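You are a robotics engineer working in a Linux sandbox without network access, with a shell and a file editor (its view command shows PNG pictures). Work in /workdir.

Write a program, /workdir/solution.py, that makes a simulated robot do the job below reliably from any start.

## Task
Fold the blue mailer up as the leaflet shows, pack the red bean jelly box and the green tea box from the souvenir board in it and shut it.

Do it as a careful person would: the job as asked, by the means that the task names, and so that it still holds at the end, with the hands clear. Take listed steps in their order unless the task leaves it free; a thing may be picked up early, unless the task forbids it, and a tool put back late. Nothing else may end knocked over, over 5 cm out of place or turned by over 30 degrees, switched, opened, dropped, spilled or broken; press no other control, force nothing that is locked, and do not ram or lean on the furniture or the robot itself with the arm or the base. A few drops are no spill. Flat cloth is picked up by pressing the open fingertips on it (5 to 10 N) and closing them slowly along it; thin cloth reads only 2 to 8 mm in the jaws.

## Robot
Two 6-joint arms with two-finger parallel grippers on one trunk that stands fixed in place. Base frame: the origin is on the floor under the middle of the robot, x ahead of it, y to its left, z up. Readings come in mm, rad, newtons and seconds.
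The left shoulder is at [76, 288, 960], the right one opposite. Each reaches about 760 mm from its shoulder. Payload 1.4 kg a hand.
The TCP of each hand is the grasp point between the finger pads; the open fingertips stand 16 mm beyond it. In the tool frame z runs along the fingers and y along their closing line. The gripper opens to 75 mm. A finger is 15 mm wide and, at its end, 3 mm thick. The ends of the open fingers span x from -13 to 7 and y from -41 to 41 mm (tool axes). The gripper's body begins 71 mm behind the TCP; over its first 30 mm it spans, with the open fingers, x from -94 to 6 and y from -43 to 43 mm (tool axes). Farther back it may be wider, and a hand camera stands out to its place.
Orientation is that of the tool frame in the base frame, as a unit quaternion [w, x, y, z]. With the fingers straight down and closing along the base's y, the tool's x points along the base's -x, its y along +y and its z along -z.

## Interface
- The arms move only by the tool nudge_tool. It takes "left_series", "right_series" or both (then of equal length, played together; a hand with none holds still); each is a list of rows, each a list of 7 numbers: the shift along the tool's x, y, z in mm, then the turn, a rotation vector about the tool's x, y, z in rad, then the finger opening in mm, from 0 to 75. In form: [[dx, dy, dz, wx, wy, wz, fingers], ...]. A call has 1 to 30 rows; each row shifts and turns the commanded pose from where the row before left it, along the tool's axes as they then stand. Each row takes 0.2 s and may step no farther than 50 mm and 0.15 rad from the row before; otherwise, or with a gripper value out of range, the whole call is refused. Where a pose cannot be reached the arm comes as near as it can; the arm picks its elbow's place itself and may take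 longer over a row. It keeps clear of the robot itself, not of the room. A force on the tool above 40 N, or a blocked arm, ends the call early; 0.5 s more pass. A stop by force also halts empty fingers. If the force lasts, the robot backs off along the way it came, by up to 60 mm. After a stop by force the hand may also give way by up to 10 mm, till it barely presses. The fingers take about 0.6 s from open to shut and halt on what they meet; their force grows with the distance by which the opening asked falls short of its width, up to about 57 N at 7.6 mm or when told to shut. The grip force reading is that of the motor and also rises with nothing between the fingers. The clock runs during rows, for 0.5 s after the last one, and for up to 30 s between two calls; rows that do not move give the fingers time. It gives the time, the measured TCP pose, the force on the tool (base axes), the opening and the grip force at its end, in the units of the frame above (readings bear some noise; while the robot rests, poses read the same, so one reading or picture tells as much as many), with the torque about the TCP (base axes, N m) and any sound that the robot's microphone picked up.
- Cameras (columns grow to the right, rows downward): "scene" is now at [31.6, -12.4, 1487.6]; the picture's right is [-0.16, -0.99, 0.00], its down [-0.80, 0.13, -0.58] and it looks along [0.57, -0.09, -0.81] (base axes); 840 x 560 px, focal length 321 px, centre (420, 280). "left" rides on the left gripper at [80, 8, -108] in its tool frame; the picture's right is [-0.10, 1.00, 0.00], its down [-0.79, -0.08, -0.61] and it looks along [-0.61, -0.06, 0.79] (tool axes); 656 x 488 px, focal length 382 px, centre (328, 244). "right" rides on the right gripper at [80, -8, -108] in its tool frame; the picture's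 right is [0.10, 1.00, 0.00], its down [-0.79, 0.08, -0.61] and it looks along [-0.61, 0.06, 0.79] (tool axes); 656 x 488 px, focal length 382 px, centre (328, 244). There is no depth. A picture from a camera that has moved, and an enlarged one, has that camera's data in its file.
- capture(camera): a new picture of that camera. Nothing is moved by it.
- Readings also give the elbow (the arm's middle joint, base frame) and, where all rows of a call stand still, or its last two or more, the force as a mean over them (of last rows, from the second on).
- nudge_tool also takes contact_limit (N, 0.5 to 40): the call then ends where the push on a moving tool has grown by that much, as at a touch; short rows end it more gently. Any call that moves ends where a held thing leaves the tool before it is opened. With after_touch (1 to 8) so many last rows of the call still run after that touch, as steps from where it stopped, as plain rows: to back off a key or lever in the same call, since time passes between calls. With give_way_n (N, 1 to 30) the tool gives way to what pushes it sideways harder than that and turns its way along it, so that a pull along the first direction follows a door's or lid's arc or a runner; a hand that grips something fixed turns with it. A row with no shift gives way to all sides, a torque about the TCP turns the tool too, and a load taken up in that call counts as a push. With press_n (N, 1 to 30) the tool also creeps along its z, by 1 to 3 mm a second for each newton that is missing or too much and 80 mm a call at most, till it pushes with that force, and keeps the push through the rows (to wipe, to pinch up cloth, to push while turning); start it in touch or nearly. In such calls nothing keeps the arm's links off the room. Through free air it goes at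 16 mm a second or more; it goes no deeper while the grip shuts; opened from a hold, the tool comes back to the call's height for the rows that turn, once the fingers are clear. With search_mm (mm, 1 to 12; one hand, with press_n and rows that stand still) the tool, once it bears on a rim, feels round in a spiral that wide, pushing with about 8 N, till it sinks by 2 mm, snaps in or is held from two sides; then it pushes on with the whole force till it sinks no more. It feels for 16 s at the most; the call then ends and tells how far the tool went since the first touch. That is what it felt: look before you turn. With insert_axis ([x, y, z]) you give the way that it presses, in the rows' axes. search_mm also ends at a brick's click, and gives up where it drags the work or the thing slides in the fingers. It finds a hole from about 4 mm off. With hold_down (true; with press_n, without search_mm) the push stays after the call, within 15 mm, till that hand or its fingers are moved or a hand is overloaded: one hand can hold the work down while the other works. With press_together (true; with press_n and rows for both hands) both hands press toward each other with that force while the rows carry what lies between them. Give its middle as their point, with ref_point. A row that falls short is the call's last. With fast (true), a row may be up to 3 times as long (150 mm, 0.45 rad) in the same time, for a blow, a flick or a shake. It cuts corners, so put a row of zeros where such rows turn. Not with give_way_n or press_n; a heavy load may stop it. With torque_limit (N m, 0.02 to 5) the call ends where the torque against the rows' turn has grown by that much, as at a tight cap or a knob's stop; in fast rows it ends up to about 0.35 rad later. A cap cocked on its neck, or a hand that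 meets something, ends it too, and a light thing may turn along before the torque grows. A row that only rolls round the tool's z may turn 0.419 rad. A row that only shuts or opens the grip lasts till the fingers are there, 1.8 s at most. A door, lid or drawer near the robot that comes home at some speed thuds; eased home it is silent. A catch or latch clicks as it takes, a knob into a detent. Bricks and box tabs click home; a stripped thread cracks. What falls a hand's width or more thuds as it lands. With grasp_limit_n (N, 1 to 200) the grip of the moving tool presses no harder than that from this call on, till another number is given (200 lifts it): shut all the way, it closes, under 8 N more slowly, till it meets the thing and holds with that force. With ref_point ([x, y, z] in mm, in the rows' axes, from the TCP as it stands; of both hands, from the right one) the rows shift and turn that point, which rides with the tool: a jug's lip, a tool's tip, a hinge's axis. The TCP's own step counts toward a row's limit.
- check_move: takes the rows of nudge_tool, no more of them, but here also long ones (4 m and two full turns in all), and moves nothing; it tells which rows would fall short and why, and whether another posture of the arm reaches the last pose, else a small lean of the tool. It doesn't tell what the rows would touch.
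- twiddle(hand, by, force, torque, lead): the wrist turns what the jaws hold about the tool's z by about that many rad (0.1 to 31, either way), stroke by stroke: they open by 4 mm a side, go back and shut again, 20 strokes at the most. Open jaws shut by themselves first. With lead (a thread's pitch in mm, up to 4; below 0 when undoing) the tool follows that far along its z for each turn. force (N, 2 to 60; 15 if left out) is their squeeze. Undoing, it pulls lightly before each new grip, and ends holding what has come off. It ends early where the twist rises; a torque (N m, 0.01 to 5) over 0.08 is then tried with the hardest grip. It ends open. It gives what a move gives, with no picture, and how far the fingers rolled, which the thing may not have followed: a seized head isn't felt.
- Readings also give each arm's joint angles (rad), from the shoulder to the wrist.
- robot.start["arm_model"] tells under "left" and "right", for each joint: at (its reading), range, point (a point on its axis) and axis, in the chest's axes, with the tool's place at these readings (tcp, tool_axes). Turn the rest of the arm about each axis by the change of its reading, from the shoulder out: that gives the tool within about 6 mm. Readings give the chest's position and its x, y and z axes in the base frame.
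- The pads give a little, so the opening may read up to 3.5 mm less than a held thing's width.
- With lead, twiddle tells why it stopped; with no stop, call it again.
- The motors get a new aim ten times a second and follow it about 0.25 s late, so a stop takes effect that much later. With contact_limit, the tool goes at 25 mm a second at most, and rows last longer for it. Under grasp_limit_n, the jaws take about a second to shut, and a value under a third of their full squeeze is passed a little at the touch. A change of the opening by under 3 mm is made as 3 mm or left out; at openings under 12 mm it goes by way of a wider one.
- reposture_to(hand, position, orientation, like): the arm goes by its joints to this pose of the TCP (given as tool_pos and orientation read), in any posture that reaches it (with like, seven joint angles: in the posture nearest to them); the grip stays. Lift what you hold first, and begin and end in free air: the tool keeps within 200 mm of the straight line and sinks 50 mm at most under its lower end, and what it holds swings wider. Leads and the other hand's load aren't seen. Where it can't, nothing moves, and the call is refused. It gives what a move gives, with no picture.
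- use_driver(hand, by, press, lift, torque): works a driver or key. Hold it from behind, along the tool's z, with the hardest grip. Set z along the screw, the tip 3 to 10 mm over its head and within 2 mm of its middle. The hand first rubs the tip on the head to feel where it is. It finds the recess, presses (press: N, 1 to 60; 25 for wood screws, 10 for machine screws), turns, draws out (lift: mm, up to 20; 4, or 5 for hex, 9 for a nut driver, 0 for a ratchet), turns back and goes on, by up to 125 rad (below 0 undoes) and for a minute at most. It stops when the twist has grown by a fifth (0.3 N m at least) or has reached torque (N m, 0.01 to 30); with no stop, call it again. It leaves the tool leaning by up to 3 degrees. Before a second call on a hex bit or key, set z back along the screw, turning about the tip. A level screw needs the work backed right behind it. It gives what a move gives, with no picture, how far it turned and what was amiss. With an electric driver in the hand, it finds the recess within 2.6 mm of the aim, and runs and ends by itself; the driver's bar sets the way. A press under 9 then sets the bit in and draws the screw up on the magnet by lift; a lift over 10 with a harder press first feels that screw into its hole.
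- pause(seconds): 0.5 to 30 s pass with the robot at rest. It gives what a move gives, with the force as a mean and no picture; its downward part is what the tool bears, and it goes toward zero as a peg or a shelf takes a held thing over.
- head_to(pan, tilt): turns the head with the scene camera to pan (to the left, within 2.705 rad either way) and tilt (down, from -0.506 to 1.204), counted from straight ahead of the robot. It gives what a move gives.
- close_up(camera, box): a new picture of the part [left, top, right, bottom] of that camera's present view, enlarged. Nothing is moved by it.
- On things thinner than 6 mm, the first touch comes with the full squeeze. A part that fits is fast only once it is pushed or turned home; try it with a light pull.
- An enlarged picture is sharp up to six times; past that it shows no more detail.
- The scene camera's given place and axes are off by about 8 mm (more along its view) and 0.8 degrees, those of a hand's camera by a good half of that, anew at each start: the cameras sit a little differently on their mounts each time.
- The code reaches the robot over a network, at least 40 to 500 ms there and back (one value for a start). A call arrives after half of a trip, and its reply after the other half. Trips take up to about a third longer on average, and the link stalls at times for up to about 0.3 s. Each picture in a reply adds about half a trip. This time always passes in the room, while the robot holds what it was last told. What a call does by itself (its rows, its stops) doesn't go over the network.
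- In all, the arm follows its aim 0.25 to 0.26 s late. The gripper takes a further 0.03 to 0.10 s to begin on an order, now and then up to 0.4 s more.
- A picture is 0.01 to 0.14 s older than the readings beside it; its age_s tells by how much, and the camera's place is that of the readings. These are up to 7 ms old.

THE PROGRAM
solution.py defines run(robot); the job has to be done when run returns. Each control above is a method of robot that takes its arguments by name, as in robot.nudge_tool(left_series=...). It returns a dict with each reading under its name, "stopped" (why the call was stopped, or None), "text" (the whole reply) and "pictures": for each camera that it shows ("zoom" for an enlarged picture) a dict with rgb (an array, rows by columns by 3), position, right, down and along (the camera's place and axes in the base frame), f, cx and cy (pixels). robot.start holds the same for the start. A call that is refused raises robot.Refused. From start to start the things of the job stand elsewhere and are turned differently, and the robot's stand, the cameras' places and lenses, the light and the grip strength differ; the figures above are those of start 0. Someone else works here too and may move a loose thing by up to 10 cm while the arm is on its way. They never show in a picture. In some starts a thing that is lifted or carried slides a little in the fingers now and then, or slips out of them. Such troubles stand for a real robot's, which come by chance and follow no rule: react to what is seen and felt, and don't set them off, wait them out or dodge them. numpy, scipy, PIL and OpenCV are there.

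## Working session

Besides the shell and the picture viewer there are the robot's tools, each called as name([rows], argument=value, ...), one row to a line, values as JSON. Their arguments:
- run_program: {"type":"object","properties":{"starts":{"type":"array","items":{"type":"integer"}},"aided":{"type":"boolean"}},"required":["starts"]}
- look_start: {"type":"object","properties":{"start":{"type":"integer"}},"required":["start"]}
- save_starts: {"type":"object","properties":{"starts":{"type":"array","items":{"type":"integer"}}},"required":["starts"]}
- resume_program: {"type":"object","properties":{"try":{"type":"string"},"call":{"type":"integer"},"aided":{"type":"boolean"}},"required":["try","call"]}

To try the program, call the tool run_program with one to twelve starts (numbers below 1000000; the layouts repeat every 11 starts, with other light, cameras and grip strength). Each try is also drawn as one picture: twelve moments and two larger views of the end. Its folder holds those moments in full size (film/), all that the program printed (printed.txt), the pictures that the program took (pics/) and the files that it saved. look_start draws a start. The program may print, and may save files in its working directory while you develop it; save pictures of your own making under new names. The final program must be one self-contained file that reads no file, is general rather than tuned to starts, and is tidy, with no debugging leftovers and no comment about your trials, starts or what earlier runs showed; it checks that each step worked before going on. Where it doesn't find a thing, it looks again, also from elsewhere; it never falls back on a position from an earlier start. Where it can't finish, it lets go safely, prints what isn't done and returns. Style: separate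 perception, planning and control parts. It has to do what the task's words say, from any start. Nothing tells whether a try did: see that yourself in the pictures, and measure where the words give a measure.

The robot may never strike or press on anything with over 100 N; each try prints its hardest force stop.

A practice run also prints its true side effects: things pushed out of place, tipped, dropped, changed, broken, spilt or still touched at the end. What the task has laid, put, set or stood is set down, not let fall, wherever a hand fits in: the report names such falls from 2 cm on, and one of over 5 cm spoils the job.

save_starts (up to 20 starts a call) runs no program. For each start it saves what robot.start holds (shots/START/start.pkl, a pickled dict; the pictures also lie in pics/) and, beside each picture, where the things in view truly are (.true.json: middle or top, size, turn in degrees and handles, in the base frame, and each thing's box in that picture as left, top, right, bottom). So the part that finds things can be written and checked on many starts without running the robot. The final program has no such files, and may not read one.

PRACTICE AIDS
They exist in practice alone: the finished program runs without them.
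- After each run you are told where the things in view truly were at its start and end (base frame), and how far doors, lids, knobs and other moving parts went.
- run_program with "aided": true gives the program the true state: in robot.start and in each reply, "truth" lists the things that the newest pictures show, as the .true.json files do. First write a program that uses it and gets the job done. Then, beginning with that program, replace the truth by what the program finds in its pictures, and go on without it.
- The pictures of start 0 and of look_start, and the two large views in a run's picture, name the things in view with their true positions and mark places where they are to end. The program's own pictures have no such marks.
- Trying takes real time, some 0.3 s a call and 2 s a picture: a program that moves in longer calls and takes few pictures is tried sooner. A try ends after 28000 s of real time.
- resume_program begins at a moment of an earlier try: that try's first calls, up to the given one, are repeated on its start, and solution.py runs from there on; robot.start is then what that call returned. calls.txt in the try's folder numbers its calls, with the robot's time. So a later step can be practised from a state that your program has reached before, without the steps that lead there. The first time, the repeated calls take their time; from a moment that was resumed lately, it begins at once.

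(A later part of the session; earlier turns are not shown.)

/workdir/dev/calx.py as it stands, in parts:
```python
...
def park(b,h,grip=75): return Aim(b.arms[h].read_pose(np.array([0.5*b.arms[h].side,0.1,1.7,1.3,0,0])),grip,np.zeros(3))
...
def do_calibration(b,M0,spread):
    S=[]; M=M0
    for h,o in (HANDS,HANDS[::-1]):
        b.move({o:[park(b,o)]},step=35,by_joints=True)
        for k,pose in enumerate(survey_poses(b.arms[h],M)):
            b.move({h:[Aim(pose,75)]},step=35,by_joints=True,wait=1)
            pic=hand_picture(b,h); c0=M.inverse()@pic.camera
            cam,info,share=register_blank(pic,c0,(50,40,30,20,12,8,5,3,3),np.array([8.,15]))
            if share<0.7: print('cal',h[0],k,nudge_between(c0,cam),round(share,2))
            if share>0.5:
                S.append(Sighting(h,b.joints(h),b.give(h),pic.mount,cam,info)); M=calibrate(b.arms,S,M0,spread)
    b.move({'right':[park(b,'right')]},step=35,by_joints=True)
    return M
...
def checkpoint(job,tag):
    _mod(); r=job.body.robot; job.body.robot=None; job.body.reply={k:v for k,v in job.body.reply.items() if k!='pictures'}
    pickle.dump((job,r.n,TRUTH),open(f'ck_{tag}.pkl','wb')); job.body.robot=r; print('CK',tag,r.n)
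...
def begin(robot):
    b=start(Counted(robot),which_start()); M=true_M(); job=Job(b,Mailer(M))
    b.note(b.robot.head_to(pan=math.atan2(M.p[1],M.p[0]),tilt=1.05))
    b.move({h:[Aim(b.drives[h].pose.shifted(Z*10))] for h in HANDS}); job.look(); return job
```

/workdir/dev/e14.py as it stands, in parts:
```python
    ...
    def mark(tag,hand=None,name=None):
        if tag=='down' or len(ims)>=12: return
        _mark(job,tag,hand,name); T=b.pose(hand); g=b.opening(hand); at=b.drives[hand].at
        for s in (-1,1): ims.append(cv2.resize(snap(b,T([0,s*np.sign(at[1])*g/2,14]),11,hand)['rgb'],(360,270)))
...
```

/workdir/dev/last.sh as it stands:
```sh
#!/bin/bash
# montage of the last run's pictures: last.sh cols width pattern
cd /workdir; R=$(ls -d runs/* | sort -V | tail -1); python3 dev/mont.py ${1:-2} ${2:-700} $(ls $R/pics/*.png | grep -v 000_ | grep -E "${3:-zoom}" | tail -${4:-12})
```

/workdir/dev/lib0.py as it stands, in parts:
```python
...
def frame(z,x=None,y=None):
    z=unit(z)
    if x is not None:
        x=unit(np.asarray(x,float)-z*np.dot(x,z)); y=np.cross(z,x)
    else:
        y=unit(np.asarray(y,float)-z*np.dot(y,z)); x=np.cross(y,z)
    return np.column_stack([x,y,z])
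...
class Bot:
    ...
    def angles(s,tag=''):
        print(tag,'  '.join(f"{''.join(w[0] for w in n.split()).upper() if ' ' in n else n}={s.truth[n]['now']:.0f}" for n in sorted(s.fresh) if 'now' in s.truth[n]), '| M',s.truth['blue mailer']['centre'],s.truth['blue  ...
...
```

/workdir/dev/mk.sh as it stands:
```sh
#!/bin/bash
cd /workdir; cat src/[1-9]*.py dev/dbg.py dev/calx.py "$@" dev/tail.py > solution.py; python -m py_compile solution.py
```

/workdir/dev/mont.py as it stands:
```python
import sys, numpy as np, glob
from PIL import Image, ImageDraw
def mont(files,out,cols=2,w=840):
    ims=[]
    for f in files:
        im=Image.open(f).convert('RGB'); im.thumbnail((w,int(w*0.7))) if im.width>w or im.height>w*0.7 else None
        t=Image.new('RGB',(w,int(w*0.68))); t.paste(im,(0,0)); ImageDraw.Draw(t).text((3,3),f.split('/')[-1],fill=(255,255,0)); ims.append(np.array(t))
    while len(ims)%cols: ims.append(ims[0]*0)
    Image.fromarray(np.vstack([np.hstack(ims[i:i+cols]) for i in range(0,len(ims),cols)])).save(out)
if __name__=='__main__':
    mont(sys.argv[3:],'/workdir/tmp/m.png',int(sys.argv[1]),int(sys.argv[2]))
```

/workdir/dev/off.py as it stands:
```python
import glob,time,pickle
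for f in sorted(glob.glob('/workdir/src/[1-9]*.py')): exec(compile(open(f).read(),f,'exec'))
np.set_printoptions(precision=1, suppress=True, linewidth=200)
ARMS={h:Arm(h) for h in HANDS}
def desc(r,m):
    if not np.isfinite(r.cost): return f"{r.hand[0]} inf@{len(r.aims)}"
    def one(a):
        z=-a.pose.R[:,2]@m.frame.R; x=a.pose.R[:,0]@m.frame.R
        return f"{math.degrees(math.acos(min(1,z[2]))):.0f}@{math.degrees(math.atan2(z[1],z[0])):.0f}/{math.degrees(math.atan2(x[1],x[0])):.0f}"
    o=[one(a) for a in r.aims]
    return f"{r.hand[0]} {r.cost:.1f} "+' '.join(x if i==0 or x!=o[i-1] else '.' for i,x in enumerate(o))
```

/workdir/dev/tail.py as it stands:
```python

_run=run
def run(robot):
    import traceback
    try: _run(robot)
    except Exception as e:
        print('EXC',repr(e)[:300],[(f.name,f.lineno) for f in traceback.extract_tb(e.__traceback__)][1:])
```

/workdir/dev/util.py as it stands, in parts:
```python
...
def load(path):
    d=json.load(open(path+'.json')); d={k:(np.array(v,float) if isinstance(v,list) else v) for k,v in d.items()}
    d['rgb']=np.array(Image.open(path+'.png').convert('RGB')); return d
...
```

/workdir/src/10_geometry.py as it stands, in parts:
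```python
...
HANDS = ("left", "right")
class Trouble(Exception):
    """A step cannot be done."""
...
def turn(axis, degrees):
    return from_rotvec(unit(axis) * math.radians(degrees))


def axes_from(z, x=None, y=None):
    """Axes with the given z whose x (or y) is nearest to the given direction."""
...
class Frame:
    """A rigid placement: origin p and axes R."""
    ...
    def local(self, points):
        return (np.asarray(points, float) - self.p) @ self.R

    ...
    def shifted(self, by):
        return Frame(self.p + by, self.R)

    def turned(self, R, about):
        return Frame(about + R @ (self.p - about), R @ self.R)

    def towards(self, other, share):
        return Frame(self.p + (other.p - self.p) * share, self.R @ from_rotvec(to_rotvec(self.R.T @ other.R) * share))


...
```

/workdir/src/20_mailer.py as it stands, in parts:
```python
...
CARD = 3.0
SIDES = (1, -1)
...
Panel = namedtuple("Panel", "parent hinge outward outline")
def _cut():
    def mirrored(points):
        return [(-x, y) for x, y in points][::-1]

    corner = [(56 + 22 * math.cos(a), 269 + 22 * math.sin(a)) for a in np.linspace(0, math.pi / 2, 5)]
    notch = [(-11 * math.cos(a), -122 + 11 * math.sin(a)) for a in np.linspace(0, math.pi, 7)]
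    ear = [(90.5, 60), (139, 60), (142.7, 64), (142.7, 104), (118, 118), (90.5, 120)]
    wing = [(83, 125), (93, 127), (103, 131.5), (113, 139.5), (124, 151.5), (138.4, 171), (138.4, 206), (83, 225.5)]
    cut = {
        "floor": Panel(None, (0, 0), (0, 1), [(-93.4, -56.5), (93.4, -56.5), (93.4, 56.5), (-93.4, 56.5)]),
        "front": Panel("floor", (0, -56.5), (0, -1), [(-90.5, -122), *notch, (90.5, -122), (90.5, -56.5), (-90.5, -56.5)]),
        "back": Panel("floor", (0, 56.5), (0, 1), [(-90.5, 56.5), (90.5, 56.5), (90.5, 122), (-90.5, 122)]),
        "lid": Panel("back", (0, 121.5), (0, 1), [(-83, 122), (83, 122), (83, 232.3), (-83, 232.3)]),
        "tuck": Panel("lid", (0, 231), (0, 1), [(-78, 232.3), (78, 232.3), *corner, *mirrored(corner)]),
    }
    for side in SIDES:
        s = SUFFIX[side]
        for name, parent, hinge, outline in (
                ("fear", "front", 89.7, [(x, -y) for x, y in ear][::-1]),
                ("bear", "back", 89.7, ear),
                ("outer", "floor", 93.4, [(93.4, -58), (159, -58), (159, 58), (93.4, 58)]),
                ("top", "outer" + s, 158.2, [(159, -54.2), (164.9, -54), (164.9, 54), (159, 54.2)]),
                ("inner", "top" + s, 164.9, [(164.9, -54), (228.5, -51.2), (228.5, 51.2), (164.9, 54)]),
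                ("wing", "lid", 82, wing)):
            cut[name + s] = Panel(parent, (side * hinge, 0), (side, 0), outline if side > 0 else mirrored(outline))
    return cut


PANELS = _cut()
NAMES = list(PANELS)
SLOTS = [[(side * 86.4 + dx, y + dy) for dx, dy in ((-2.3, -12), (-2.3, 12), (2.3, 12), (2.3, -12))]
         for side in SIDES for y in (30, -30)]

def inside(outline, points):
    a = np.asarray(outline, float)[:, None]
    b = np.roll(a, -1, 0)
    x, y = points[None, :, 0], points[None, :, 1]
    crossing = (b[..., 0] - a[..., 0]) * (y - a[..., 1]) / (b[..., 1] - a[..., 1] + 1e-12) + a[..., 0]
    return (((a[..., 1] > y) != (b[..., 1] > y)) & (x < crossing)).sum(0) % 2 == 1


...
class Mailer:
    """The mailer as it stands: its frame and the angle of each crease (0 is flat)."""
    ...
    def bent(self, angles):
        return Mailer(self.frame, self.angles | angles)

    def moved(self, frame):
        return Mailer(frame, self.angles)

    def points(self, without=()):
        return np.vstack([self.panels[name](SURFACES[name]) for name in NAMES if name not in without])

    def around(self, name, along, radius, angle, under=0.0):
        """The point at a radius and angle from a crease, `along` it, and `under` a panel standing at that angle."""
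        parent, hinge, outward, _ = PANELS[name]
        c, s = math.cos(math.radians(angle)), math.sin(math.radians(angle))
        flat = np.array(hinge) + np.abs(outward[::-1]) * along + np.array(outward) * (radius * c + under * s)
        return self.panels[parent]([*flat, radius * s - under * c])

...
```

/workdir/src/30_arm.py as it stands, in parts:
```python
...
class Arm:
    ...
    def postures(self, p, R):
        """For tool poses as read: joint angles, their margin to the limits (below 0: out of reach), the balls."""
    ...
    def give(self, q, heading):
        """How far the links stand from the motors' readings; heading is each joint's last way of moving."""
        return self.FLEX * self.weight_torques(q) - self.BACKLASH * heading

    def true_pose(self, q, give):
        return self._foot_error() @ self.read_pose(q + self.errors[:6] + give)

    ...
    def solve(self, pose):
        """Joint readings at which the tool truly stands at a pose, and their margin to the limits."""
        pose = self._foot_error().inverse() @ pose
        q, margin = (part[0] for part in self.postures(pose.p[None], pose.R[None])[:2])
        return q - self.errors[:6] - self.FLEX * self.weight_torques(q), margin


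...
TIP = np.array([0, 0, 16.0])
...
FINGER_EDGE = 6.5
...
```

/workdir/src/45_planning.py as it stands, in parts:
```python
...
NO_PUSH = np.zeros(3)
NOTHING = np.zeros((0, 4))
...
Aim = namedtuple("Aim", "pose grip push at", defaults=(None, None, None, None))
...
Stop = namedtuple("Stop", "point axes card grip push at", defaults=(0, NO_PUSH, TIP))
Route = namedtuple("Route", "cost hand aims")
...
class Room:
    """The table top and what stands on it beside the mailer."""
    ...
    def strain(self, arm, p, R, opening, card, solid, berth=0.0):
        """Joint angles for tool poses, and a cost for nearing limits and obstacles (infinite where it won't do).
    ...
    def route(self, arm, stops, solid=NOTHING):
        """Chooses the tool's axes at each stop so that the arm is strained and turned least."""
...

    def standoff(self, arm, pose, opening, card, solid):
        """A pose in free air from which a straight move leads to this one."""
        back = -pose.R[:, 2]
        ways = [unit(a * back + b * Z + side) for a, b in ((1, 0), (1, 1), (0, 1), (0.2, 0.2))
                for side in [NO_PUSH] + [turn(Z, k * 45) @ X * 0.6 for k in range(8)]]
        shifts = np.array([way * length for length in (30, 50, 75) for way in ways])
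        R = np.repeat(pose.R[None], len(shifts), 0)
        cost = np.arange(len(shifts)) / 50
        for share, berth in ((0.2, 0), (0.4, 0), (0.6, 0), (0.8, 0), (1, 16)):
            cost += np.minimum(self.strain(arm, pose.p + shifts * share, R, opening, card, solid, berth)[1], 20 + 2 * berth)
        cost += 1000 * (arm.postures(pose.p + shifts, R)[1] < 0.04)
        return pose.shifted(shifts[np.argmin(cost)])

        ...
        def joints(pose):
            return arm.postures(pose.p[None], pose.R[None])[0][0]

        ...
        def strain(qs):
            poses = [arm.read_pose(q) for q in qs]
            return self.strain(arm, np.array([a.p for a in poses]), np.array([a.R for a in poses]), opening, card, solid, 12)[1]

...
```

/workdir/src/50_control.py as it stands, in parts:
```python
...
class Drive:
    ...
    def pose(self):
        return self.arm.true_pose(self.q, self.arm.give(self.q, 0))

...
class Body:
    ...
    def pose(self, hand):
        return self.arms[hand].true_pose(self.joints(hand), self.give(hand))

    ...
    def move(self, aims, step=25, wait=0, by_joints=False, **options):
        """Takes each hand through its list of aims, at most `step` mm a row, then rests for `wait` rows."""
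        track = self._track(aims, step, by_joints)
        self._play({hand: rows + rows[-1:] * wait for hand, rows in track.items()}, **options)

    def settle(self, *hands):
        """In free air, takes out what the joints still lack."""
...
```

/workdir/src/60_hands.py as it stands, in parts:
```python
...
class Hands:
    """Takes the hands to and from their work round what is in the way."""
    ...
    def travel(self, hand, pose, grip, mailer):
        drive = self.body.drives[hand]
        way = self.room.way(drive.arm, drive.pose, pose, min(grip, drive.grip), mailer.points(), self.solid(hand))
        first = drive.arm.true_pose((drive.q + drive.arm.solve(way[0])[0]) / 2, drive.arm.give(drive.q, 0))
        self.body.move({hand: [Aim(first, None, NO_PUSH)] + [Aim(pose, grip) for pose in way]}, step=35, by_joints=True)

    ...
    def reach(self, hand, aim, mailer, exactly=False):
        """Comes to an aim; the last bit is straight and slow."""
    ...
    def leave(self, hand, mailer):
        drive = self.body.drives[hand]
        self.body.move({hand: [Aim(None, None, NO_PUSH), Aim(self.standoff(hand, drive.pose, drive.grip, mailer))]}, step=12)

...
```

```bash
cd /workdir && python - <<'E'
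import re
p='src/20_mailer.py'; s=open(p).read()
s=s.replace('''("fear", "front", 89.7,''','''("fear", "front", (89.7, -84),''').replace('''("bear", "back", 89.7,''','''("bear", "back", (89.7, 84),''')
s=s.replace('"floor", 93.4, [','"floor", (93.4, 0), [').replace('s, 158.2, [','s, (158.2, 0), [').replace('s, 164.9, [','s, (164.9, 0), [').replace('"lid", 82, wing','"lid", (82, 188), wing')
s=s.replace('for name, parent, hinge, outline in (','for name, parent, (x, y), outline in (').replace('Panel(parent, (side * hinge, 0),','Panel(parent, (side * x, y),')
s=s.replace('NAMES = list(PANELS)\n','NAMES = list(PANELS)\nLENGTH = {name: max(np.subtract(panel.outline, panel.hinge) @ panel.outward) for name, panel in PANELS.items()}\n')
i=s.index('    def around(')
s=s[:i]+'''    def crease(self, name):
        """A crease's frame: its panel turns about x, and lies along y while it is flat."""
        parent, hinge, outward, _ = PANELS[name]
        return self.panels[parent] @ Frame([*hinge, 0], axes_from(Z, y=np.array([*outward, 0.0])))

    def around(self, name, along, radius, angle, under=0.0):
        """The point at a radius and angle from a crease, `along` it, and `under` a panel standing at that angle."""
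        return self.crease(name)(np.multiply.outer(along, X) + turn(X, angle) @ [0, radius, -under])


'''
open(p,'w').write(s)
p='src/45_planning.py'; s=open(p).read()
s=s.replace('''    def standoff(self, arm, pose''','''    def held_route(self, arm, stops, cost, solid=NOTHING):
        """Like route, for a hand that keeps one of several holds throughout; each hold has a cost of its own."""
        cost, places = np.array(cost, float), []
        for k, stop in enumerate(stops):
            places.append(stop.point - (stop.axes @ stop.at[..., None])[..., 0])
            cost[arm.postures(places[k], stop.axes)[1] <= 0.06] = np.inf
            if not np.isfinite(cost).any():
                return Route(math.inf, arm.hand, [None] * k)
        for k, (stop, p) in enumerate(zip(stops, places)):
            live = np.isfinite(cost)
            cost[live] += self.strain(arm, p[live], stop.axes[live], stop.grip, stop.card, solid)[1]
            if not np.isfinite(cost).any():
                return Route(math.inf, arm.hand, [None] * (100 + k))
        k = np.argmin(cost)
        return Route(float(cost[k]), arm.hand, [Aim(Frame(p[k], stop.axes[k]), stop.grip, stop.push, stop.at[k])
                                                for stop, p in zip(stops, places)])

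    def standoff(self, arm, pose''')
open(p,'w').write(s)
E
cat > src/70_job.py <<'E'
# ---------------------------------------------------------------------------
# The job
# ---------------------------------------------------------------------------
def cheapest(routes, what):
    best = min(routes, key=lambda route: route.cost)
    if not math.isfinite(best.cost):
        raise Trouble("no way was found to " + what)
    return best


class Straddles:
    """The ways to set the jaws across a flap: places along its crease, leans in its plane, and either finger inside."""

    def __init__(self, name, places, leans):
        self.name = name
        self.along, self.lean, self.flip = np.array([(a, b, c) for a in places for b in leans for c in SIDES], float).T
        self.axes = np.array([turn(Z, lean) @ axes_from(-Y, y=Z * flip) for lean, flip in zip(self.lean, self.flip)])
        self.corner = TIP - np.outer(np.sign(self.axes[:, 1, 0].round(3)), X) * FINGER_EDGE
        self.cost = (self.lean / 15) ** 2

    def stop(self, mailer, radius, angle, tool, grip, push=NO_PUSH, inner=0.0, under=0.0):
        """The fingertips' leading corner, `inner` towards the inner finger, lies at a radius and angle from the crease.

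        The tool stands as if it held the flap at the angle `tool`.
        """
        return Stop(mailer.around(self.name, self.along, radius, angle, under),
                    mailer.crease(self.name).R @ turn(X, tool) @ self.axes, mailer.points(without=[self.name]),
                    grip, push, self.corner + np.outer(self.flip, Y) * inner)


PLACES = {"front": (-60, -30, 30, 60), "tuck": (-40, 0, 40), "inner": (-35, 0, 35), "wing": (0,), "fear": (0,), "bear": (0,)}


class Job:
    def __init__(self, body, mailer):
        self.body, self.mailer = body, mailer
        self.room = Room(mailer.frame.p[2])
        self.hands = Hands(body, self.room)

    def clear(self):
        for hand in HANDS:
            self.hands.park(hand, self.mailer)

    def held_routes(self, stops, cost, hands=HANDS):
        return [self.room.held_route(self.body.arms[hand], stops, cost) for hand in hands]

    def prise_routes(self, m, name, top=45):
        ways = Straddles(name, PLACES[name.rstrip("LR")], range(-36, 37, 12))
        grip = min(75, LENGTH[name] + 9)
        stops = [ways.stop(m, -7, 0, 90 + roll, grip, -Z * 24, grip / 2 + 1.5, -CARD / 2)
                 for roll in (-2.5, 4, 12, 22, (22 + top) / 2, top)]
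        return self.held_routes(stops, 2 * ways.cost)

    def prise(self, name, top=45):
        """Raises a flat panel: one fingertip presses beside the crease, the other takes the edge, and the hand rolls."""
        m = self.mailer
        _, hand, aims = cheapest(self.prise_routes(m, name, top), "raise the " + name)
        axis, out, _ = m.crease(name).R.T
        first = aims[0]
        outer = first.at * [1, -1, 1]
        tipped = first.pose.turned(turn(axis, -3), first.pose(outer))
        self.hands.reach(hand, Aim(tipped.shifted(out * 2), first.grip, -Z * 2, outer), m, exactly=True)
        self.body.move({hand: [first._replace(push=-Z * 2), first]}, step=3, wait=1)
        self.body.move({hand: [Aim(None, LENGTH[name] + 2)]}, wait=1, grasp_limit_n=12)
        self.body.move({hand: [Aim(None, 0)]}, wait=2)
        self.mark("grip", hand, name)
        self.body.move({hand: [aim._replace(grip=0) for aim in aims[1:]]}, step=8)
        self.mark("roll", hand, name)
        last = self.body.drives[hand].pose
        self.body.move({hand: [Aim(last, 75, NO_PUSH), Aim(last.shifted(Z * 5 - last.R[:, 2] * 10))]}, step=8, grasp_limit_n=200)
        self.mailer = m.bent({name: top * 0.45})
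        self.hands.leave(hand, self.mailer)

    def crease_routes(self, m, name, top, turned=130):
        ways = Straddles(name, PLACES[name.rstrip("LR")], range(-36, 37, 12))
        now, r = m.angles[name], LENGTH[name] - 12
        low = max(now, 36)
        stops = [ways.stop(m, r + 22, now, low, 20), ways.stop(m, r, now, low, 20)]
        stops += [ways.stop(m, r, angle, angle, 0, -Z * 4) for angle in np.linspace(low, turned, 6)]
        stops += [ways.stop(m, r, angle, tool, 12, -Z * 3, -6, CARD / 2)
                  for angle, tool in ((turned + 6, turned), (150, 118), (top, 100), (145, 100), (120, 100), (95, 95))]
        return self.held_routes(stops + [ways.stop(m, r + 25, 92, 92, 30)], ways.cost)

    def crease(self, name, top):
        """Takes a raised flap by its edge, folds it right over and presses it down to an angle."""
        m = self.mailer
        _, hand, aims = cheapest(self.crease_routes(m, name, top), "fold the " + name)
        self.hands.reach(hand, aims[0], m)
        self.body.move({hand: [aims[1]]}, step=10)
        self.body.move({hand: [Aim(None, 0)]}, wait=2)
        self.mark("pinch", hand, name)
        self.body.move({hand: aims[2:8]}, step=20, wait=1)
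        self.mark("turned", hand, name)
        for aim in aims[8:11]:
            self.body.move({hand: [aim]}, step=15, wait=1)
            self.mark("press", hand, name)
        self.body.move({hand: aims[11:]}, step=15)
        self.mailer = m.bent({name: 90})
        self.hands.leave(hand, self.mailer)

    def shift_routes(self, m, name, goal):
        ways = Straddles(name, PLACES[name.rstrip("LR")], range(-45, 46, 15))
        now, r = m.angles[name], LENGTH[name] - 25
        low = max(now, 36)
        routes = []
        for angle in sorted({low, max(low, 60), max(low, 85)}):
            stops = [ways.stop(m, r + 35, now, low, 20), ways.stop(m, r, now, low, 20)]
            stops += [ways.stop(m, r, a, a, 0, -Z * 3) for a in np.linspace(low, angle, 3)]
            stops += [ways.stop(m.moved(m.frame.towards(goal, share)), r + 2, angle, angle - 5, 0) for share in np.linspace(0, 1, 7)]
            rest = max(now, 0.585 * (angle - 12.5))
            stops += [ways.stop(m.moved(goal), r, (angle + rest) / 2, max(36, (angle + rest) / 2), 0),
                      ways.stop(m.moved(goal), r, rest, max(36, rest), 0), ways.stop(m.moved(goal), r + 35, rest, max(36, rest), 20)]
            routes += self.held_routes(stops, ways.cost / 2 + angle / 50)
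        return routes

    def shift(self, name, goal):
        """Slides the mailer to another place by a raised flap."""
        m = self.mailer
        _, hand, aims = cheapest(self.shift_routes(m, name, goal), "move the mailer")
        self.hands.reach(hand, aims[0], m)
        self.body.move({hand: [aims[1]]}, step=10)
        self.body.move({hand: [Aim(None, 0)]}, wait=2)
        self.body.move({hand: aims[2:-1]}, step=20)
        self.body.move({hand: [Aim(None, 20)]}, wait=1)
        self.body.move({hand: aims[-1:]}, step=12)
        self.mailer = m.moved(goal)
        self.hands.leave(hand, self.mailer)


E
cat >> dev/off.py <<'E'
import types
def mk(x,y,yaw,z=742,**a): return Mailer(Frame([x,y,z],turn(Z,yaw)),a)
JOB=Job(types.SimpleNamespace(arms=ARMS),mk(400,200,-90))
LAY=[(442,122,-74),(415,178,-67),(422,282,-55),(460,40,-128),(455,-51,-117),(441,222,-67),(471,228,52),(492,359,-77),(451,256,-89),(380,290,-90),(426,267,-61)]
def best(rs):
    r=min(rs,key=lambda r:r.cost); return f"{r.hand[0]}{r.cost:<3.0f}" if np.isfinite(r.cost) else ' .  '
E
cat > tmp/a.py <<'E'
exec(open('/workdir/dev/off.py').read())
t=time.time()
N=['front','tuck','wingL','wingR','innerL','innerR','fearL','fearR']
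print(N)
for k,L in enumerate(LAY):
    print(k,' | '.join(best(JOB.prise_routes(mk(*L),n))+best(JOB.crease_routes(mk(*L,**{n:20}),n,166)) for n in N))
print(time.time()-t)
for x,y in ((380,200),(380,280),(450,200),(450,280),(530,280)):
  print(x,y)
  for n in N[:4]:
    print(f'{n:6s}',''.join(best([max(a,b,key=lambda r:r.cost) for a,b in zip(JOB.prise_routes(mk(x,y,yaw),n),JOB.crease_routes(mk(x,y,yaw,**{n:20}),n,166))]) for yaw in range(-180,180,15)))
print('      ',''.join(f'{y:<4d}' for y in range(-180,180,15)))
E
python tmp/a.py
```

```text
['front', 'tuck', 'wingL', 'wingR', 'innerL', 'innerR', 'fearL', 'fearR']
0 l5   .   |  .   .   | l12  .   |  .   .   | l0  l0   | r5  r3   | l1  l1   | l0  r6  
1 l1   .   |  .   .   | l5  l6   | l12  .   | l0  l0   | l1  r6   | l0   .   | l0  r6  
2 l1   .   |  .   .   | l5  l6   | l12  .   | l0  l10  | l0   .   | l0   .   | l0   .  
3 r1  r6   | r12  .   |  .   .   |  .   .   | l1   .   | l0   .   | l0  l6   | l0   .  
4 r1   .   |  .   .   |  .   .   |  .   .   | l1  l3   | r2  r3   | l1  l1   | l1   .  
5 l4   .   |  .   .   | l12 l6   | l12  .   | l0  l0   | l1   .   | l0  l4   | l0   .  
6 l0   .   | l0   .   | l1   .   | l0   .   | l0  l1   | l1   .   | l2  l3   | l5   .  
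7  .   .   |  .   .   | l12  .   |  .   .   | l0  l6   | l0   .   | l0  l1   | l0  l3  
8  .   .   |  .   .   | l5  l6   | l12  .   | l0  l3   | l0   .   | l0  l1   | l0  l4  
9 l2   .   |  .   .   | l1  l6   | l1  l6   | l0  l6   | l0  l6   | l0  l1   | l0  l1  
10 l2   .   |  .   .   | l5  l6   | l12  .   | l0  l0   | l0   .   | l0   .   | l0   .  
2.936359405517578
380 200
front  l0  l0  l2   .   .   .   .   .   .  l7  l1  l1  l6   .   .  r5  r6   .   .   .   .   .  l4  l1  
tuck   r6  r3  r3   .   .   .   .   .   .   .   .   .  l3  l1   .   .   .   .   .   .   .   .   .   .  
wingL   .   .   .   .   .  l6  l4  l5  l5  l5   .   .   .   .   .   .   .   .   .   .   .   .  r7   .  
wingR   .   .   .  l5  l3  l6   .   .   .   .   .   .   .   .   .   .   .   .   .   .   .   .   .   .  
380 280
front  l1  l0  l1  l10  .   .   .   .   .  l9  l0  l0  l1  l6   .   .   .   .   .   .   .   .   .  l3  
tuck    .  r12 r12  .   .   .   .   .   .   .   .   .   .  l4   .   .   .   .   .   .   .   .   .  l8  
wingL   .   .   .   .   .   .  l6  l3  l3  l3   .   .   .   .   .   .   .   .   .   .   .   .   .   .  
wingR   .   .   .  l3  l3  l3  l6   .   .   .   .   .   .   .   .   .   .   .   .   .   .   .   .   .  
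450 200
front  l0  l1  l3  l20  .   .   .   .  l8  l1  l0  l1  l6   .   .  r6   .   .   .   .   .   .  l6  l2  
tuck   r12 r6  r6   .   .   .   .   .   .   .   .   .  l4  l1  l0   .   .   .   .   .   .   .   .   .  
wingL   .   .   .   .   .   .  l12 l12 l12 l12  .   .   .   .   .   .   .   .   .   .   .  r1   .   .  
wingR   .   .  l12 l12 l12  .   .   .   .   .   .   .   .   .   .   .   .   .  l1   .   .   .   .   .  
450 280
front  l1  l0  l1  l4   .   .   .   .   .  l3  l1  l0  l3  l6   .   .   .   .   .   .   .   .   .  l6  
tuck    .   .   .   .   .   .   .   .   .   .   .   .   .  l3  l1   .   .   .   .   .   .   .  l4  l6  
wingL   .   .   .   .   .   .   .  l6  l12 l12 l12  .   .   .   .   .   .   .   .   .   .  r5   .   .  
wingR   .   .  l12 l12 l12 l6   .   .   .   .   .   .   .   .   .   .   .   .  l6   .   .   .   .   .  
530 280
front  l3  l1  l3  l11  .   .   .   .   .  l6  l3  l1  l3   .   .   .   .   .   .   .   .   .   .  l6  
tuck    .   .   .   .   .   .   .   .   .   .   .   .   .  l3  l0  l1   .   .   .   .   .  l1  l1  l6  
wingL   .   .   .   .   .   .   .   .   .   .   .   .   .   .   .   .   .  l0  l3   .   .  r6   .   .  
wingR   .   .   .   .   .   .   .   .   .   .   .   .   .   .   .   .   .  l7  l1  l0   .   .   .   .  
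       -180-165-150-135-120-105-90 -75 -60 -45 -30 -15 0   15  30  45  60  75  90  105 120 135 150 165 
```

```bash
cd /workdir && cat > dev/e15.py <<'E'
def at(job,x,y,yaw): return Frame([x,y,job.room.table],turn(Z,yaw))
def run(robot):
    job=begin(robot)
    job.prise('wingL'); job.look(); job.crease('wingL',172); job.look()
    job.prise('front'); job.look(); checkpoint(job,'a')
    job.shift('front',at(job,430,260,-20)); job.look(); checkpoint(job,'b')
    job.crease('front',166); job.look(); checkpoint(job,'c')
E
dev/mk.sh dev/e15.py
```

```text
(no output)
```

run_program(starts=[1], aided=true)

```text
start 1: the program ran to its end; ended at 60 s after 35 calls; force stops 0; side effects: parcel left dust is still touched; picture: runs/029_start1/film.png
truly, at the start (base frame, mm): blue mailer middle [415.0, 178.0, 748.0], turned -67.0 degrees; red bean jelly box middle [588.0, -74.0, 762.0], turned -170.0 degrees; blue mailer inside top [418.0, 179.0, 749.0], turned -67.0 degrees; green tea box middle [604.0, -161.0, 762.0], turned -170.0 degrees; blue mailer left front ear middle [289.0, 249.0, 748.0], turned to -0.0 degrees (shut 90.0, open 0.0); blue mailer left outer wall middle [365.0, 294.0, 748.0], turned to -0.0 degrees (shut 90.0, open 0.0); blue mailer front wall middle [333.0, 143.0, 748.0], turned to 0.0 degrees (shut 90.0, open 0.0); blue mailer left wall top middle [351.0, 326.0, 748.0], turned to 0.0 degrees (shut 90.0, open 0.0); blue mailer left inner wall middle [337.0, 359.0, 748.0], turned to 0.0 degrees (shut 90.0, open 0.0); blue mailer left back ear middle [450.0, 318.0, 748.0], turned to 0.0 degrees (shut 90.0, open 0.0); blue mailer back wall middle [497.0, 213.0, 748.0], turned to -0.0 degrees (shut 90.0, open 0.0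); blue mailer right front ear middle [380.0, 38.0, 748.0], turned to -0.0 degrees (shut 90.0, open 0.0); blue mailer right outer wall middle [465.0, 62.0, 748.0], turned to -0.0 degrees (shut 90.0, open 0.0); blue mailer left lid wing middle [535.0, 345.0, 748.0], turned to 0.0 degrees (shut 90.0, open 0.0); blue mailer right back ear middle [541.0, 107.0, 748.0], turned to 0.0 degrees (shut 90.0, open 0.0); blue mailer right wall top middle [479.0, 29.0, 748.0], turned to 0.0 degrees (shut 90.0, open 0.0)
truly, at the end (base frame, mm): blue mailer middle [422.0, 170.0, 748.0], turned -68.0 degrees; red bean jelly box middle [588.0, -74.0, 762.0], turned -170.0 degrees; blue mailer inside top [425.0, 172.0, 750.0], turned -68.0 degrees; green tea box middle [604.0, -161.0, 762.0], turned -170.0 degrees; blue mailer left lid wing middle [554.0, 312.0, 772.0], turned to 92.4 degrees (shut 90.0, open 0.0); blue mailer lid middle [585.0, 237.0, 748.0], turned to 0.2 degrees (shut 90.0, open 0.0); blue mailer left back ear middle [459.0, 310.0, 748.0], turned to 0.1 degrees (shut 90.0, open 0.0); blue mailer back wall middle [504.0, 204.0, 748.0], turned to -0.3 degrees (shut 90.0, open 0.0); blue mailer tuck flap middle [662.0, 269.0, 748.0], turned to 0.2 degrees (shut 90.0, open 0.0); blue mailer left outer wall middle [374.0, 287.0, 748.0], turned to 0.1 degrees (shut 90.0, open 0.0); blue mailer right lid wing middle [625.0, 139.0, 748.0], turned to 0.2 degrees (shut 90.0, open 0.0); blue mailer left wall top middle [360.0, 320.0, 748.0], turned to -0.1 degrees (shut 90.0, open 0.0); blue mailer right back ear middle [546.0, 97.0, 748.0], turned to 0.4 degrees (shut 90.0, open 0.0); blue mailer left inner wall middle [347.0, 353.0, 748.0], turned to -0.0 degrees (shut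 90.0, open 0.0); blue mailer left front ear middle [297.0, 243.0, 748.0], turned to 0.0 degrees (shut 90.0, open 0.0); blue mailer right outer wall middle [470.0, 54.0, 748.0], turned to 0.3 degrees (shut 90.0, open 0.0)
truly, parts that move: blue mailer left front ear turns from 90 (shut) to 0 (open) degrees: -0 at the start, -0 to -0 on the way, 0 at the end; blue mailer left outer wall turns from 90 (shut) to 0 (open) degrees: -0 at the start, -0 to 0.1 on the way, 0.1 at the end; blue mailer front wall turns from 90 (shut) to 0 (open) degrees: 0 at the start, 0 to 0 on the way, 0 at the end; blue mailer left wall top turns from 90 (shut) to 0 (open) degrees: 0 at the start, -0.1 to 0 on the way, -0.1 at the end; blue mailer left inner wall turns from 90 (shut) to 0 (open) degrees: 0 at the start, 0 to 0 on the way, -0 at the end; blue mailer left back ear turns from 90 (shut) to 0 (open) degrees: 0 at the start, 0 to 0.1 on the way, 0.1 at the end; blue mailer back wall turns from 90 (shut) to 0 (open) degrees: -0 at the start, -0.3 to -0 on the way, -0.3 at the end; blue mailer right front ear turns from 90 (shut) to 0 (open) degrees: -0 at the start, -0 to -0 on the way, -0 at the end
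LOOK  x=415 y=178 yaw=-67
grip [[-113.8  187.7   -5.8] g60/9] 
roll [[-102.6  192.3   17.1] g52/10] wingL=49
LOOK  wingL=18 x=414 y=176 yaw=-67
pinch [[-122.6  187.3   24.3] g2/54] wingL=32
turned [[-51.6 190.1  35.8] g2/54] wingL=130 x=416
press [[-51.6 188.1  24.2] g12/1] wingL=136 y=180
press [[-48.7 187.4  18.6] g12/4] wingL=149
press [[-49.4 186.9  23.6] g14/12] wingL=141
EXC Trouble('a move ended early: stopped in row 6 (left hand): the held thing left the tool; the commanded pose is now the measured one') [('run', 1129), ('crease', 970), ('move', 818), ('_play', 813)]
```

```bash
cd /workdir && cat > dev/lg.py <<'E'
exec(open('/workdir/dev/off.py').read())
import sys,os
R=sorted(glob.glob('/workdir/runs/*'))[-1] if sys.argv[1]=='-' else glob.glob(f'/workdir/runs/{sys.argv[1]}*')[0]
n=R.rsplit('start',1)[1].split('_')[0]; f=[f for f in (f'{R}/cal_{n}.pkl',f'/workdir/dev/cal_{n}.pkl') if os.path.exists(f)][0]
for h,e in pickle.load(open(f,'rb')).items(): ARMS[h].errors=e
h={'l':'left','r':'right'}[sys.argv[2]]; M=mk(*map(float,sys.argv[3].split(','))).frame; a=ARMS[h]
L=pickle.load(open(R+'/log.pkl','rb'))
for k,(D,r) in list(enumerate(L))[eval('np.s_['+sys.argv[4]+']')]:
    q,c,push=D[h]; j=a.joints(r); P=lambda q,hd=0: M.local(a.true_pose(q,a.give(q,hd))(TIP))
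    print(k,'aim',P(q),'cmd',P(c),'is',P(j,np.tanh((c-j)/.003)),'F',np.array(r[h+'_force'])@M.R,'dq',np.degrees(c-j),r[h+'_grip_width'])
E
python dev/lg.py - l 414,176,-67,746.5 -9::2; dev/last.sh 3 480 left 6
```

```text
18 aim [-166.9  176.6   38.5] cmd [-161.9  165.6   31.8] is [-164.7  170.5   37. ] F [-0.8 -0.   3.1] dq [-0.   1.   0.3 -0.4 -0.9 -0. ] 20.0
20 aim [-126.2  194.    17.4] cmd [-124.1  183.7    8.5] is [-126.2  186.9   14.6] F [-1.8  2.6  0. ] dq [-0.2  0.8  0.1 -0.2  0.2 -0.2] 20.0
22 aim [-50.1 193.5  38.4] cmd [-52.1 181.2  14.2] is [-50.6 190.5  35.8] F [-5.2 -5.1  4.7] dq [-0.   2.3 -0.2  0.8 -1.5 -1. ] 2.0
24 aim [-36.3 193.4  25.5] cmd [-41.5 184.4  11.3] is [-47.7 187.8  18.6] F [0.6 0.4 2.6] dq [ 0.1  0.2  0.1 -0.1 -2.7 -1.3] 12.4
26 aim [-78.5 193.7  74.5] cmd [-83.6 187.2  72.4] is [-67.7 184.6  36.3] F [ 0.9 -0.5  0.8] dq [ 4.  -7.1  3.   0.9 -6.3  0.4] 12.4
```

View /workdir/tmp/m.png

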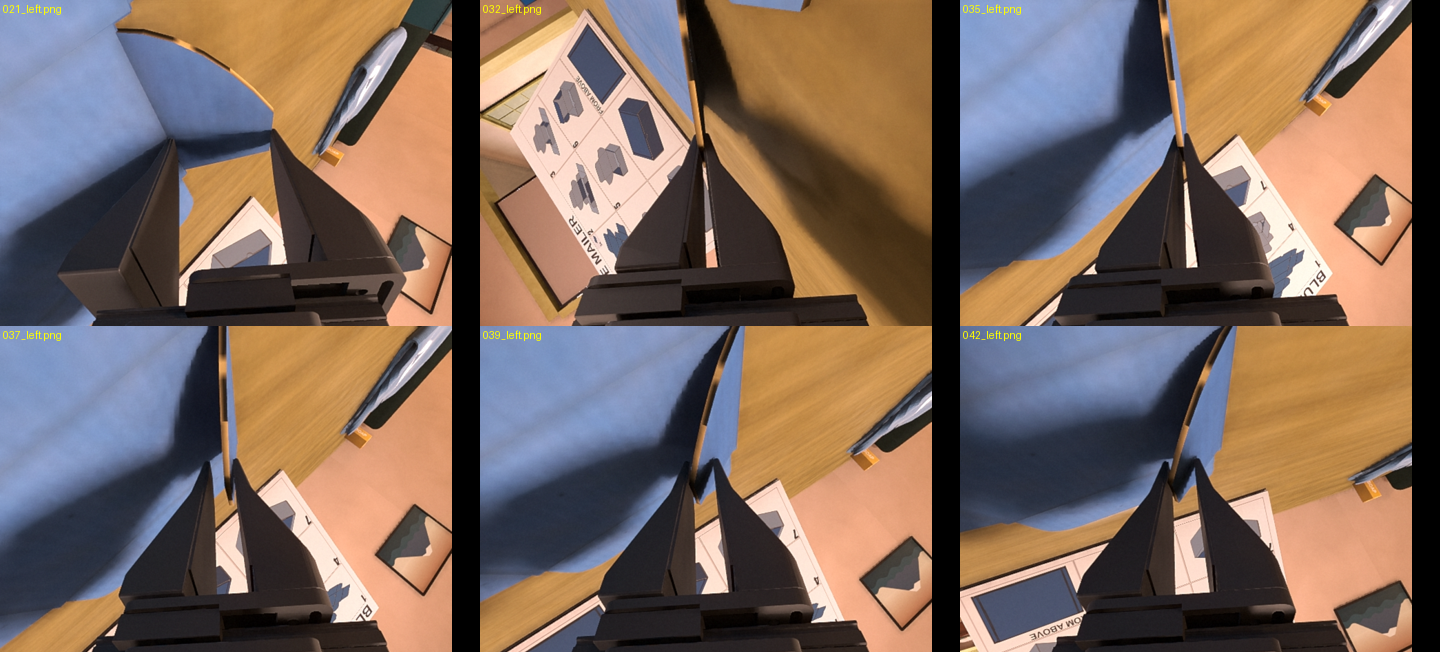

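```bash
cd /workdir && python - <<'E'
p='src/70_job.py'; s=open(p).read()
i=s.index('    def crease_routes'); j=s.index('    def shift_routes')
s=s[:i]+'''    def crease_routes(self, m, name, top, turned=130):
        ways = Straddles(name, PLACES[name.rstrip("LR")], range(-36, 37, 12))
        now, r = m.angles[name], LENGTH[name] - 10
        low = max(now, 36)
        stops = [ways.stop(m, r + 20, now, low, 20), ways.stop(m, r, now, low, 20)]
        stops += [ways.stop(m, r, angle, angle, 0, -Z * 3) for angle in np.linspace(low, turned, 6)]
        stops += [ways.stop(m, r, angle, tool, 0, -Z * push, inner)
                  for angle, tool, push, inner in ((145, turned, 4, -1), (160, 122, 5, -3), (top, 105, 7, -4))]
        stops += [ways.stop(m, r - 3, angle, 100, 0, -Z * push, 0, 4) for angle, push in ((160, 2), (135, 1), (105, 0), (80, 0))]
        return self.held_routes(stops, ways.cost)

    def crease(self, name, top):
        """Takes a raised flap by its edge, folds it right over and presses it down to an angle."""
        m = self.mailer
        _, hand, aims = cheapest(self.crease_routes(m, name, top), "fold the " + name)
        self.hands.reach(hand, aims[0], m)
        self.body.move({hand: [aims[1]]}, step=10)
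        self.body.settle(hand)
        self.body.move({hand: [Aim(None, 0)]}, wait=2)
        self.mark("pinch", hand, name)
        self.body.move({hand: aims[2:8]}, step=20, wait=1)
        self.mark("turned", hand, name)
        for aim in aims[8:]:
            try:
                self.body.move({hand: [aim]}, step=15, wait=1, grasp_limit_n=8)
            except Trouble as trouble:
                print(trouble)
                self.body.move({hand: [aim]}, step=15, wait=1, grasp_limit_n=8)
            self.mark("press", hand, name)
        self.body.move({hand: [Aim()]}, grasp_limit_n=200)
        self.mailer = m.bent({name: 95})
        self.hands.leave(hand, self.mailer)

'''+s[j:]
s=s.replace('''        self.body.move({hand: [aims[1]]}, step=10)
        self.body.move({hand: [Aim(None, 0)]}, wait=2)
        self.body.move({hand: aims[2:-1]}''','''        self.body.move({hand: [aims[1]]}, step=10)
        self.body.settle(hand)
        self.body.move({hand: [Aim(None, 0)]}, wait=2)
        self.body.move({hand: aims[2:-1]}''')
open(p,'w').write(s)
p='src/60_hands.py'; s=open(p).read()
s=s.replace('''        way = self.room.way(drive.arm''','''        drive.trim = np.zeros(6)
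        way = self.room.way(drive.arm''')
open(p,'w').write(s)
E
cat > dev/e15.py <<'E'
def at(job,x,y,yaw): return Frame([x,y,job.room.table],turn(Z,yaw))
def run(robot):
    job=begin(robot)
    job.prise('wingL'); job.look(); job.crease('wingL',178); job.look()
    job.prise('front'); job.look(); checkpoint(job,'a')
    job.shift('front',at(job,400,310,-20)); job.look(); checkpoint(job,'b')
    job.crease('front',178); job.look(); checkpoint(job,'c')
E
dev/mk.sh dev/e15.py
```

```text
(no output)
```

run_program(starts=[9], aided=true)

```text
start 9: the program ran to its end; ended at 55 s after 29 calls; force stops 0; side effects: none; picture: runs/030_start9/film.png
truly, at the start (base frame, mm): blue mailer middle [380.0, 290.0, 748.0], turned -90.0 degrees; red bean jelly box middle [583.0, -46.0, 763.0], turned 47.0 degrees; blue mailer inside top [384.0, 290.0, 749.0], turned -90.0 degrees; green tea box middle [511.0, 20.0, 763.0], turned 47.0 degrees; blue mailer left outer wall middle [380.0, 416.0, 748.0], turned to -0.0 degrees (shut 90.0, open 0.0); blue mailer left front ear middle [293.0, 405.0, 748.0], turned to -0.0 degrees (shut 90.0, open 0.0); blue mailer left wall top middle [381.0, 452.0, 748.0], turned to 0.0 degrees (shut 90.0, open 0.0); blue mailer left inner wall middle [381.0, 487.0, 748.0], turned to 0.0 degrees (shut 90.0, open 0.0); blue mailer front wall middle [291.0, 290.0, 748.0], turned to 0.0 degrees (shut 90.0, open 0.0); blue mailer left back ear middle [468.0, 404.0, 748.0], turned to 0.0 degrees (shut 90.0, open 0.0); blue mailer back wall middle [469.0, 289.0, 748.0], turned to -0.0 degrees (shut 90.0, open 0.0); blue mailer left lid wing middle [557.0, 395.0, 748.0], turned to 0.0 degrees (shut 90.0, open 0.0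); blue mailer right front ear middle [292.0, 175.0, 748.0], turned to -0.0 degrees (shut 90.0, open 0.0); blue mailer right outer wall middle [379.0, 164.0, 748.0], turned to -0.0 degrees (shut 90.0, open 0.0); blue mailer lid middle [556.0, 289.0, 748.0], turned to -0.0 degrees (shut 90.0, open 0.0); blue mailer right back ear middle [467.0, 174.0, 748.0], turned to 0.0 degrees (shut 90.0, open 0.0)
truly, at the end (base frame, mm): blue mailer middle [380.0, 290.0, 748.0], turned -90.0 degrees; red bean jelly box middle [583.0, -46.0, 763.0], turned 47.0 degrees; blue mailer inside top [384.0, 290.0, 749.0], turned -90.0 degrees; green tea box middle [511.0, 20.0, 763.0], turned 47.0 degrees; blue mailer front wall middle [291.0, 290.0, 748.0], turned to 0.0 degrees (shut 90.0, open 0.0); blue mailer left front ear middle [293.0, 405.0, 748.0], turned to -0.0 degrees (shut 90.0, open 0.0); blue mailer left outer wall middle [380.0, 416.0, 748.0], turned to -0.0 degrees (shut 90.0, open 0.0); blue mailer left wall top middle [381.0, 452.0, 748.0], turned to 0.0 degrees (shut 90.0, open 0.0); blue mailer back wall middle [469.0, 289.0, 748.0], turned to -0.0 degrees (shut 90.0, open 0.0); blue mailer right front ear middle [292.0, 175.0, 748.0], turned to -0.0 degrees (shut 90.0, open 0.0); blue mailer left back ear middle [468.0, 404.0, 748.0], turned to 0.0 degrees (shut 90.0, open 0.0); blue mailer right outer wall middle [379.0, 164.0, 748.0], turned to -0.0 degrees (shut 90.0, open 0.0); blue mailer left inner wall middle [381.0, 487.0, 748.0], turned to 0.0 degrees (shut 90.0, open 0.0); blue mailer right wall top middle [379.0, 128.0, 748.0], turned to 0.0 degrees (shut 90.0, open 0.0); blue mailer right back ear middle [467.0, 174.0, 748.0], turned to 0.0 degrees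 (shut 90.0, open 0.0); blue mailer lid middle [556.0, 289.0, 748.0], turned to -0.0 degrees (shut 90.0, open 0.0)
truly, parts that move: blue mailer left outer wall turns from 90 (shut) to 0 (open) degrees: -0 at the start, -0 to -0 on the way, -0 at the end; blue mailer left front ear turns from 90 (shut) to 0 (open) degrees: -0 at the start, -0 to -0 on the way, -0 at the end; blue mailer left wall top turns from 90 (shut) to 0 (open) degrees: 0 at the start, 0 to 0 on the way, 0 at the end; blue mailer left inner wall turns from 90 (shut) to 0 (open) degrees: 0 at the start, 0 to 0 on the way, 0 at the end; blue mailer front wall turns from 90 (shut) to 0 (open) degrees: 0 at the start, 0 to 0 on the way, 0 at the end; blue mailer left back ear turns from 90 (shut) to 0 (open) degrees: 0 at the start, 0 to 0 on the way, 0 at the end; blue mailer back wall turns from 90 (shut) to 0 (open) degrees: -0 at the start, -0 to -0 on the way, -0 at the end; blue mailer left lid wing turns from 90 (shut) to 0 (open) degrees: 0 at the start, 0 to 0 on the way, 0 at the end
EXC Trouble("a pose is out of the right arm's reach") [('run', 1136), ('begin', 1131), ('start', 1084), ('do_calibration', 1071), ('move', 817), ('_track', 783), ('_solve', 770)]
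```

```bash
cd /workdir && python - <<'E'
p='dev/calx.py'; s=open(p).read()
s=s.replace("""            b.move({h:[Aim(pose,75)]},step=35,by_joints=True,wait=1)
""","""            if b.arms[h].solve(pose)[1]<0.03: continue
            b.move({h:[Aim(pose,75)]},step=35,by_joints=True,wait=1)
""")
open(p,'w').write(s)
E
dev/mk.sh dev/e15.py
```

```text
(no output)
```

run_program(starts=[9], aided=true)

```text
start 9: the program ran to its end; ended at 67 s after 36 calls; force stops 0; side effects: none; picture: runs/031_start9/film.png
truly, at the start (base frame, mm): blue mailer middle [380.0, 290.0, 748.0], turned -90.0 degrees; red bean jelly box middle [583.0, -46.0, 763.0], turned 47.0 degrees; blue mailer inside top [384.0, 290.0, 749.0], turned -90.0 degrees; green tea box middle [511.0, 20.0, 763.0], turned 47.0 degrees; blue mailer left outer wall middle [380.0, 416.0, 748.0], turned to -0.0 degrees (shut 90.0, open 0.0); blue mailer left front ear middle [293.0, 405.0, 748.0], turned to -0.0 degrees (shut 90.0, open 0.0); blue mailer left wall top middle [381.0, 452.0, 748.0], turned to 0.0 degrees (shut 90.0, open 0.0); blue mailer left inner wall middle [381.0, 487.0, 748.0], turned to 0.0 degrees (shut 90.0, open 0.0); blue mailer front wall middle [291.0, 290.0, 748.0], turned to 0.0 degrees (shut 90.0, open 0.0); blue mailer left back ear middle [468.0, 404.0, 748.0], turned to 0.0 degrees (shut 90.0, open 0.0); blue mailer back wall middle [469.0, 289.0, 748.0], turned to -0.0 degrees (shut 90.0, open 0.0); blue mailer left lid wing middle [557.0, 395.0, 748.0], turned to 0.0 degrees (shut 90.0, open 0.0); blue mailer right front ear middle [292.0, 175.0, 748.0], turned to -0.0 degrees (shut 90.0, open 0.0); blue mailer right outer wall middle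 [379.0, 164.0, 748.0], turned to -0.0 degrees (shut 90.0, open 0.0); blue mailer lid middle [556.0, 289.0, 748.0], turned to -0.0 degrees (shut 90.0, open 0.0); blue mailer right back ear middle [467.0, 174.0, 748.0], turned to 0.0 degrees (shut 90.0, open 0.0)
truly, at the end (base frame, mm): blue mailer middle [380.0, 290.0, 748.0], turned -90.0 degrees; red bean jelly box middle [583.0, -46.0, 763.0], turned 47.0 degrees; blue mailer inside top [384.0, 290.0, 749.0], turned -90.0 degrees; green tea box middle [511.0, 20.0, 763.0], turned 47.0 degrees; blue mailer right front ear middle [292.0, 175.0, 748.0], turned to -0.0 degrees (shut 90.0, open 0.0); blue mailer front wall middle [291.0, 290.0, 748.0], turned to 0.0 degrees (shut 90.0, open 0.0); blue mailer right outer wall middle [379.0, 164.0, 748.0], turned to -0.0 degrees (shut 90.0, open 0.0); blue mailer right wall top middle [379.0, 128.0, 748.0], turned to 0.0 degrees (shut 90.0, open 0.0); blue mailer right inner wall middle [379.0, 93.0, 748.0], turned to 0.0 degrees (shut 90.0, open 0.0); blue mailer left front ear middle [293.0, 405.0, 748.0], turned to -0.0 degrees (shut 90.0, open 0.0); blue mailer right back ear middle [467.0, 174.0, 748.0], turned to 0.0 degrees (shut 90.0, open 0.0); blue mailer back wall middle [469.0, 289.0, 748.0], turned to -0.0 degrees (shut 90.0, open 0.0); blue mailer left outer wall middle [380.0, 416.0, 748.0], turned to -0.0 degrees (shut 90.0, open 0.0); blue mailer left wall top middle [381.0, 452.0, 748.0], turned to 0.0 degrees (shut 90.0, open 0.0); blue mailer left inner wall middle [381.0, 487.0, 748.0], turned to 0.0 degrees (shut 90.0, open 0.0); blue mailer left back ear middle [468.0, 404.0, 748.0], turned to 0.0 degrees (shut 90.0, open 0.0)
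truly, parts that move: blue mailer left outer wall turns from 90 (shut) to 0 (open) degrees: -0 at the start, -0 to -0 on the way, -0 at the end; blue mailer left front ear turns from 90 (shut) to 0 (open) degrees: -0 at the start, -0 to -0 on the way, -0 at the end; blue mailer left wall top turns from 90 (shut) to 0 (open) degrees: 0 at the start, 0 to 0 on the way, 0 at the end; blue mailer left inner wall turns from 90 (shut) to 0 (open) degrees: 0 at the start, 0 to 0 on the way, 0 at the end; blue mailer front wall turns from 90 (shut) to 0 (open) degrees: 0 at the start, 0 to 0 on the way, 0 at the end; blue mailer left back ear turns from 90 (shut) to 0 (open) degrees: 0 at the start, 0 to 0 on the way, 0 at the end; blue mailer back wall turns from 90 (shut) to 0 (open) degrees: -0 at the start, -0 to -0 on the way, -0 at the end; blue mailer left lid wing turns from 90 (shut) to 0 (open) degrees: 0 at the start, 0 to 0 on the way, 0 at the end
cal r 6 [-0.5  0.3 -2.   0.4  0.2 -2.3] 0.44
EXC Trouble("a move ended early: row 4 (row 4: the arm would meet the robot's body; short by 12.0 mm and 0.122 rad)") [('run', 1137), ('begin', 1132), ('start', 1085), ('do_calibration', 1072), ('move', 818), ('_play', 813)]
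```

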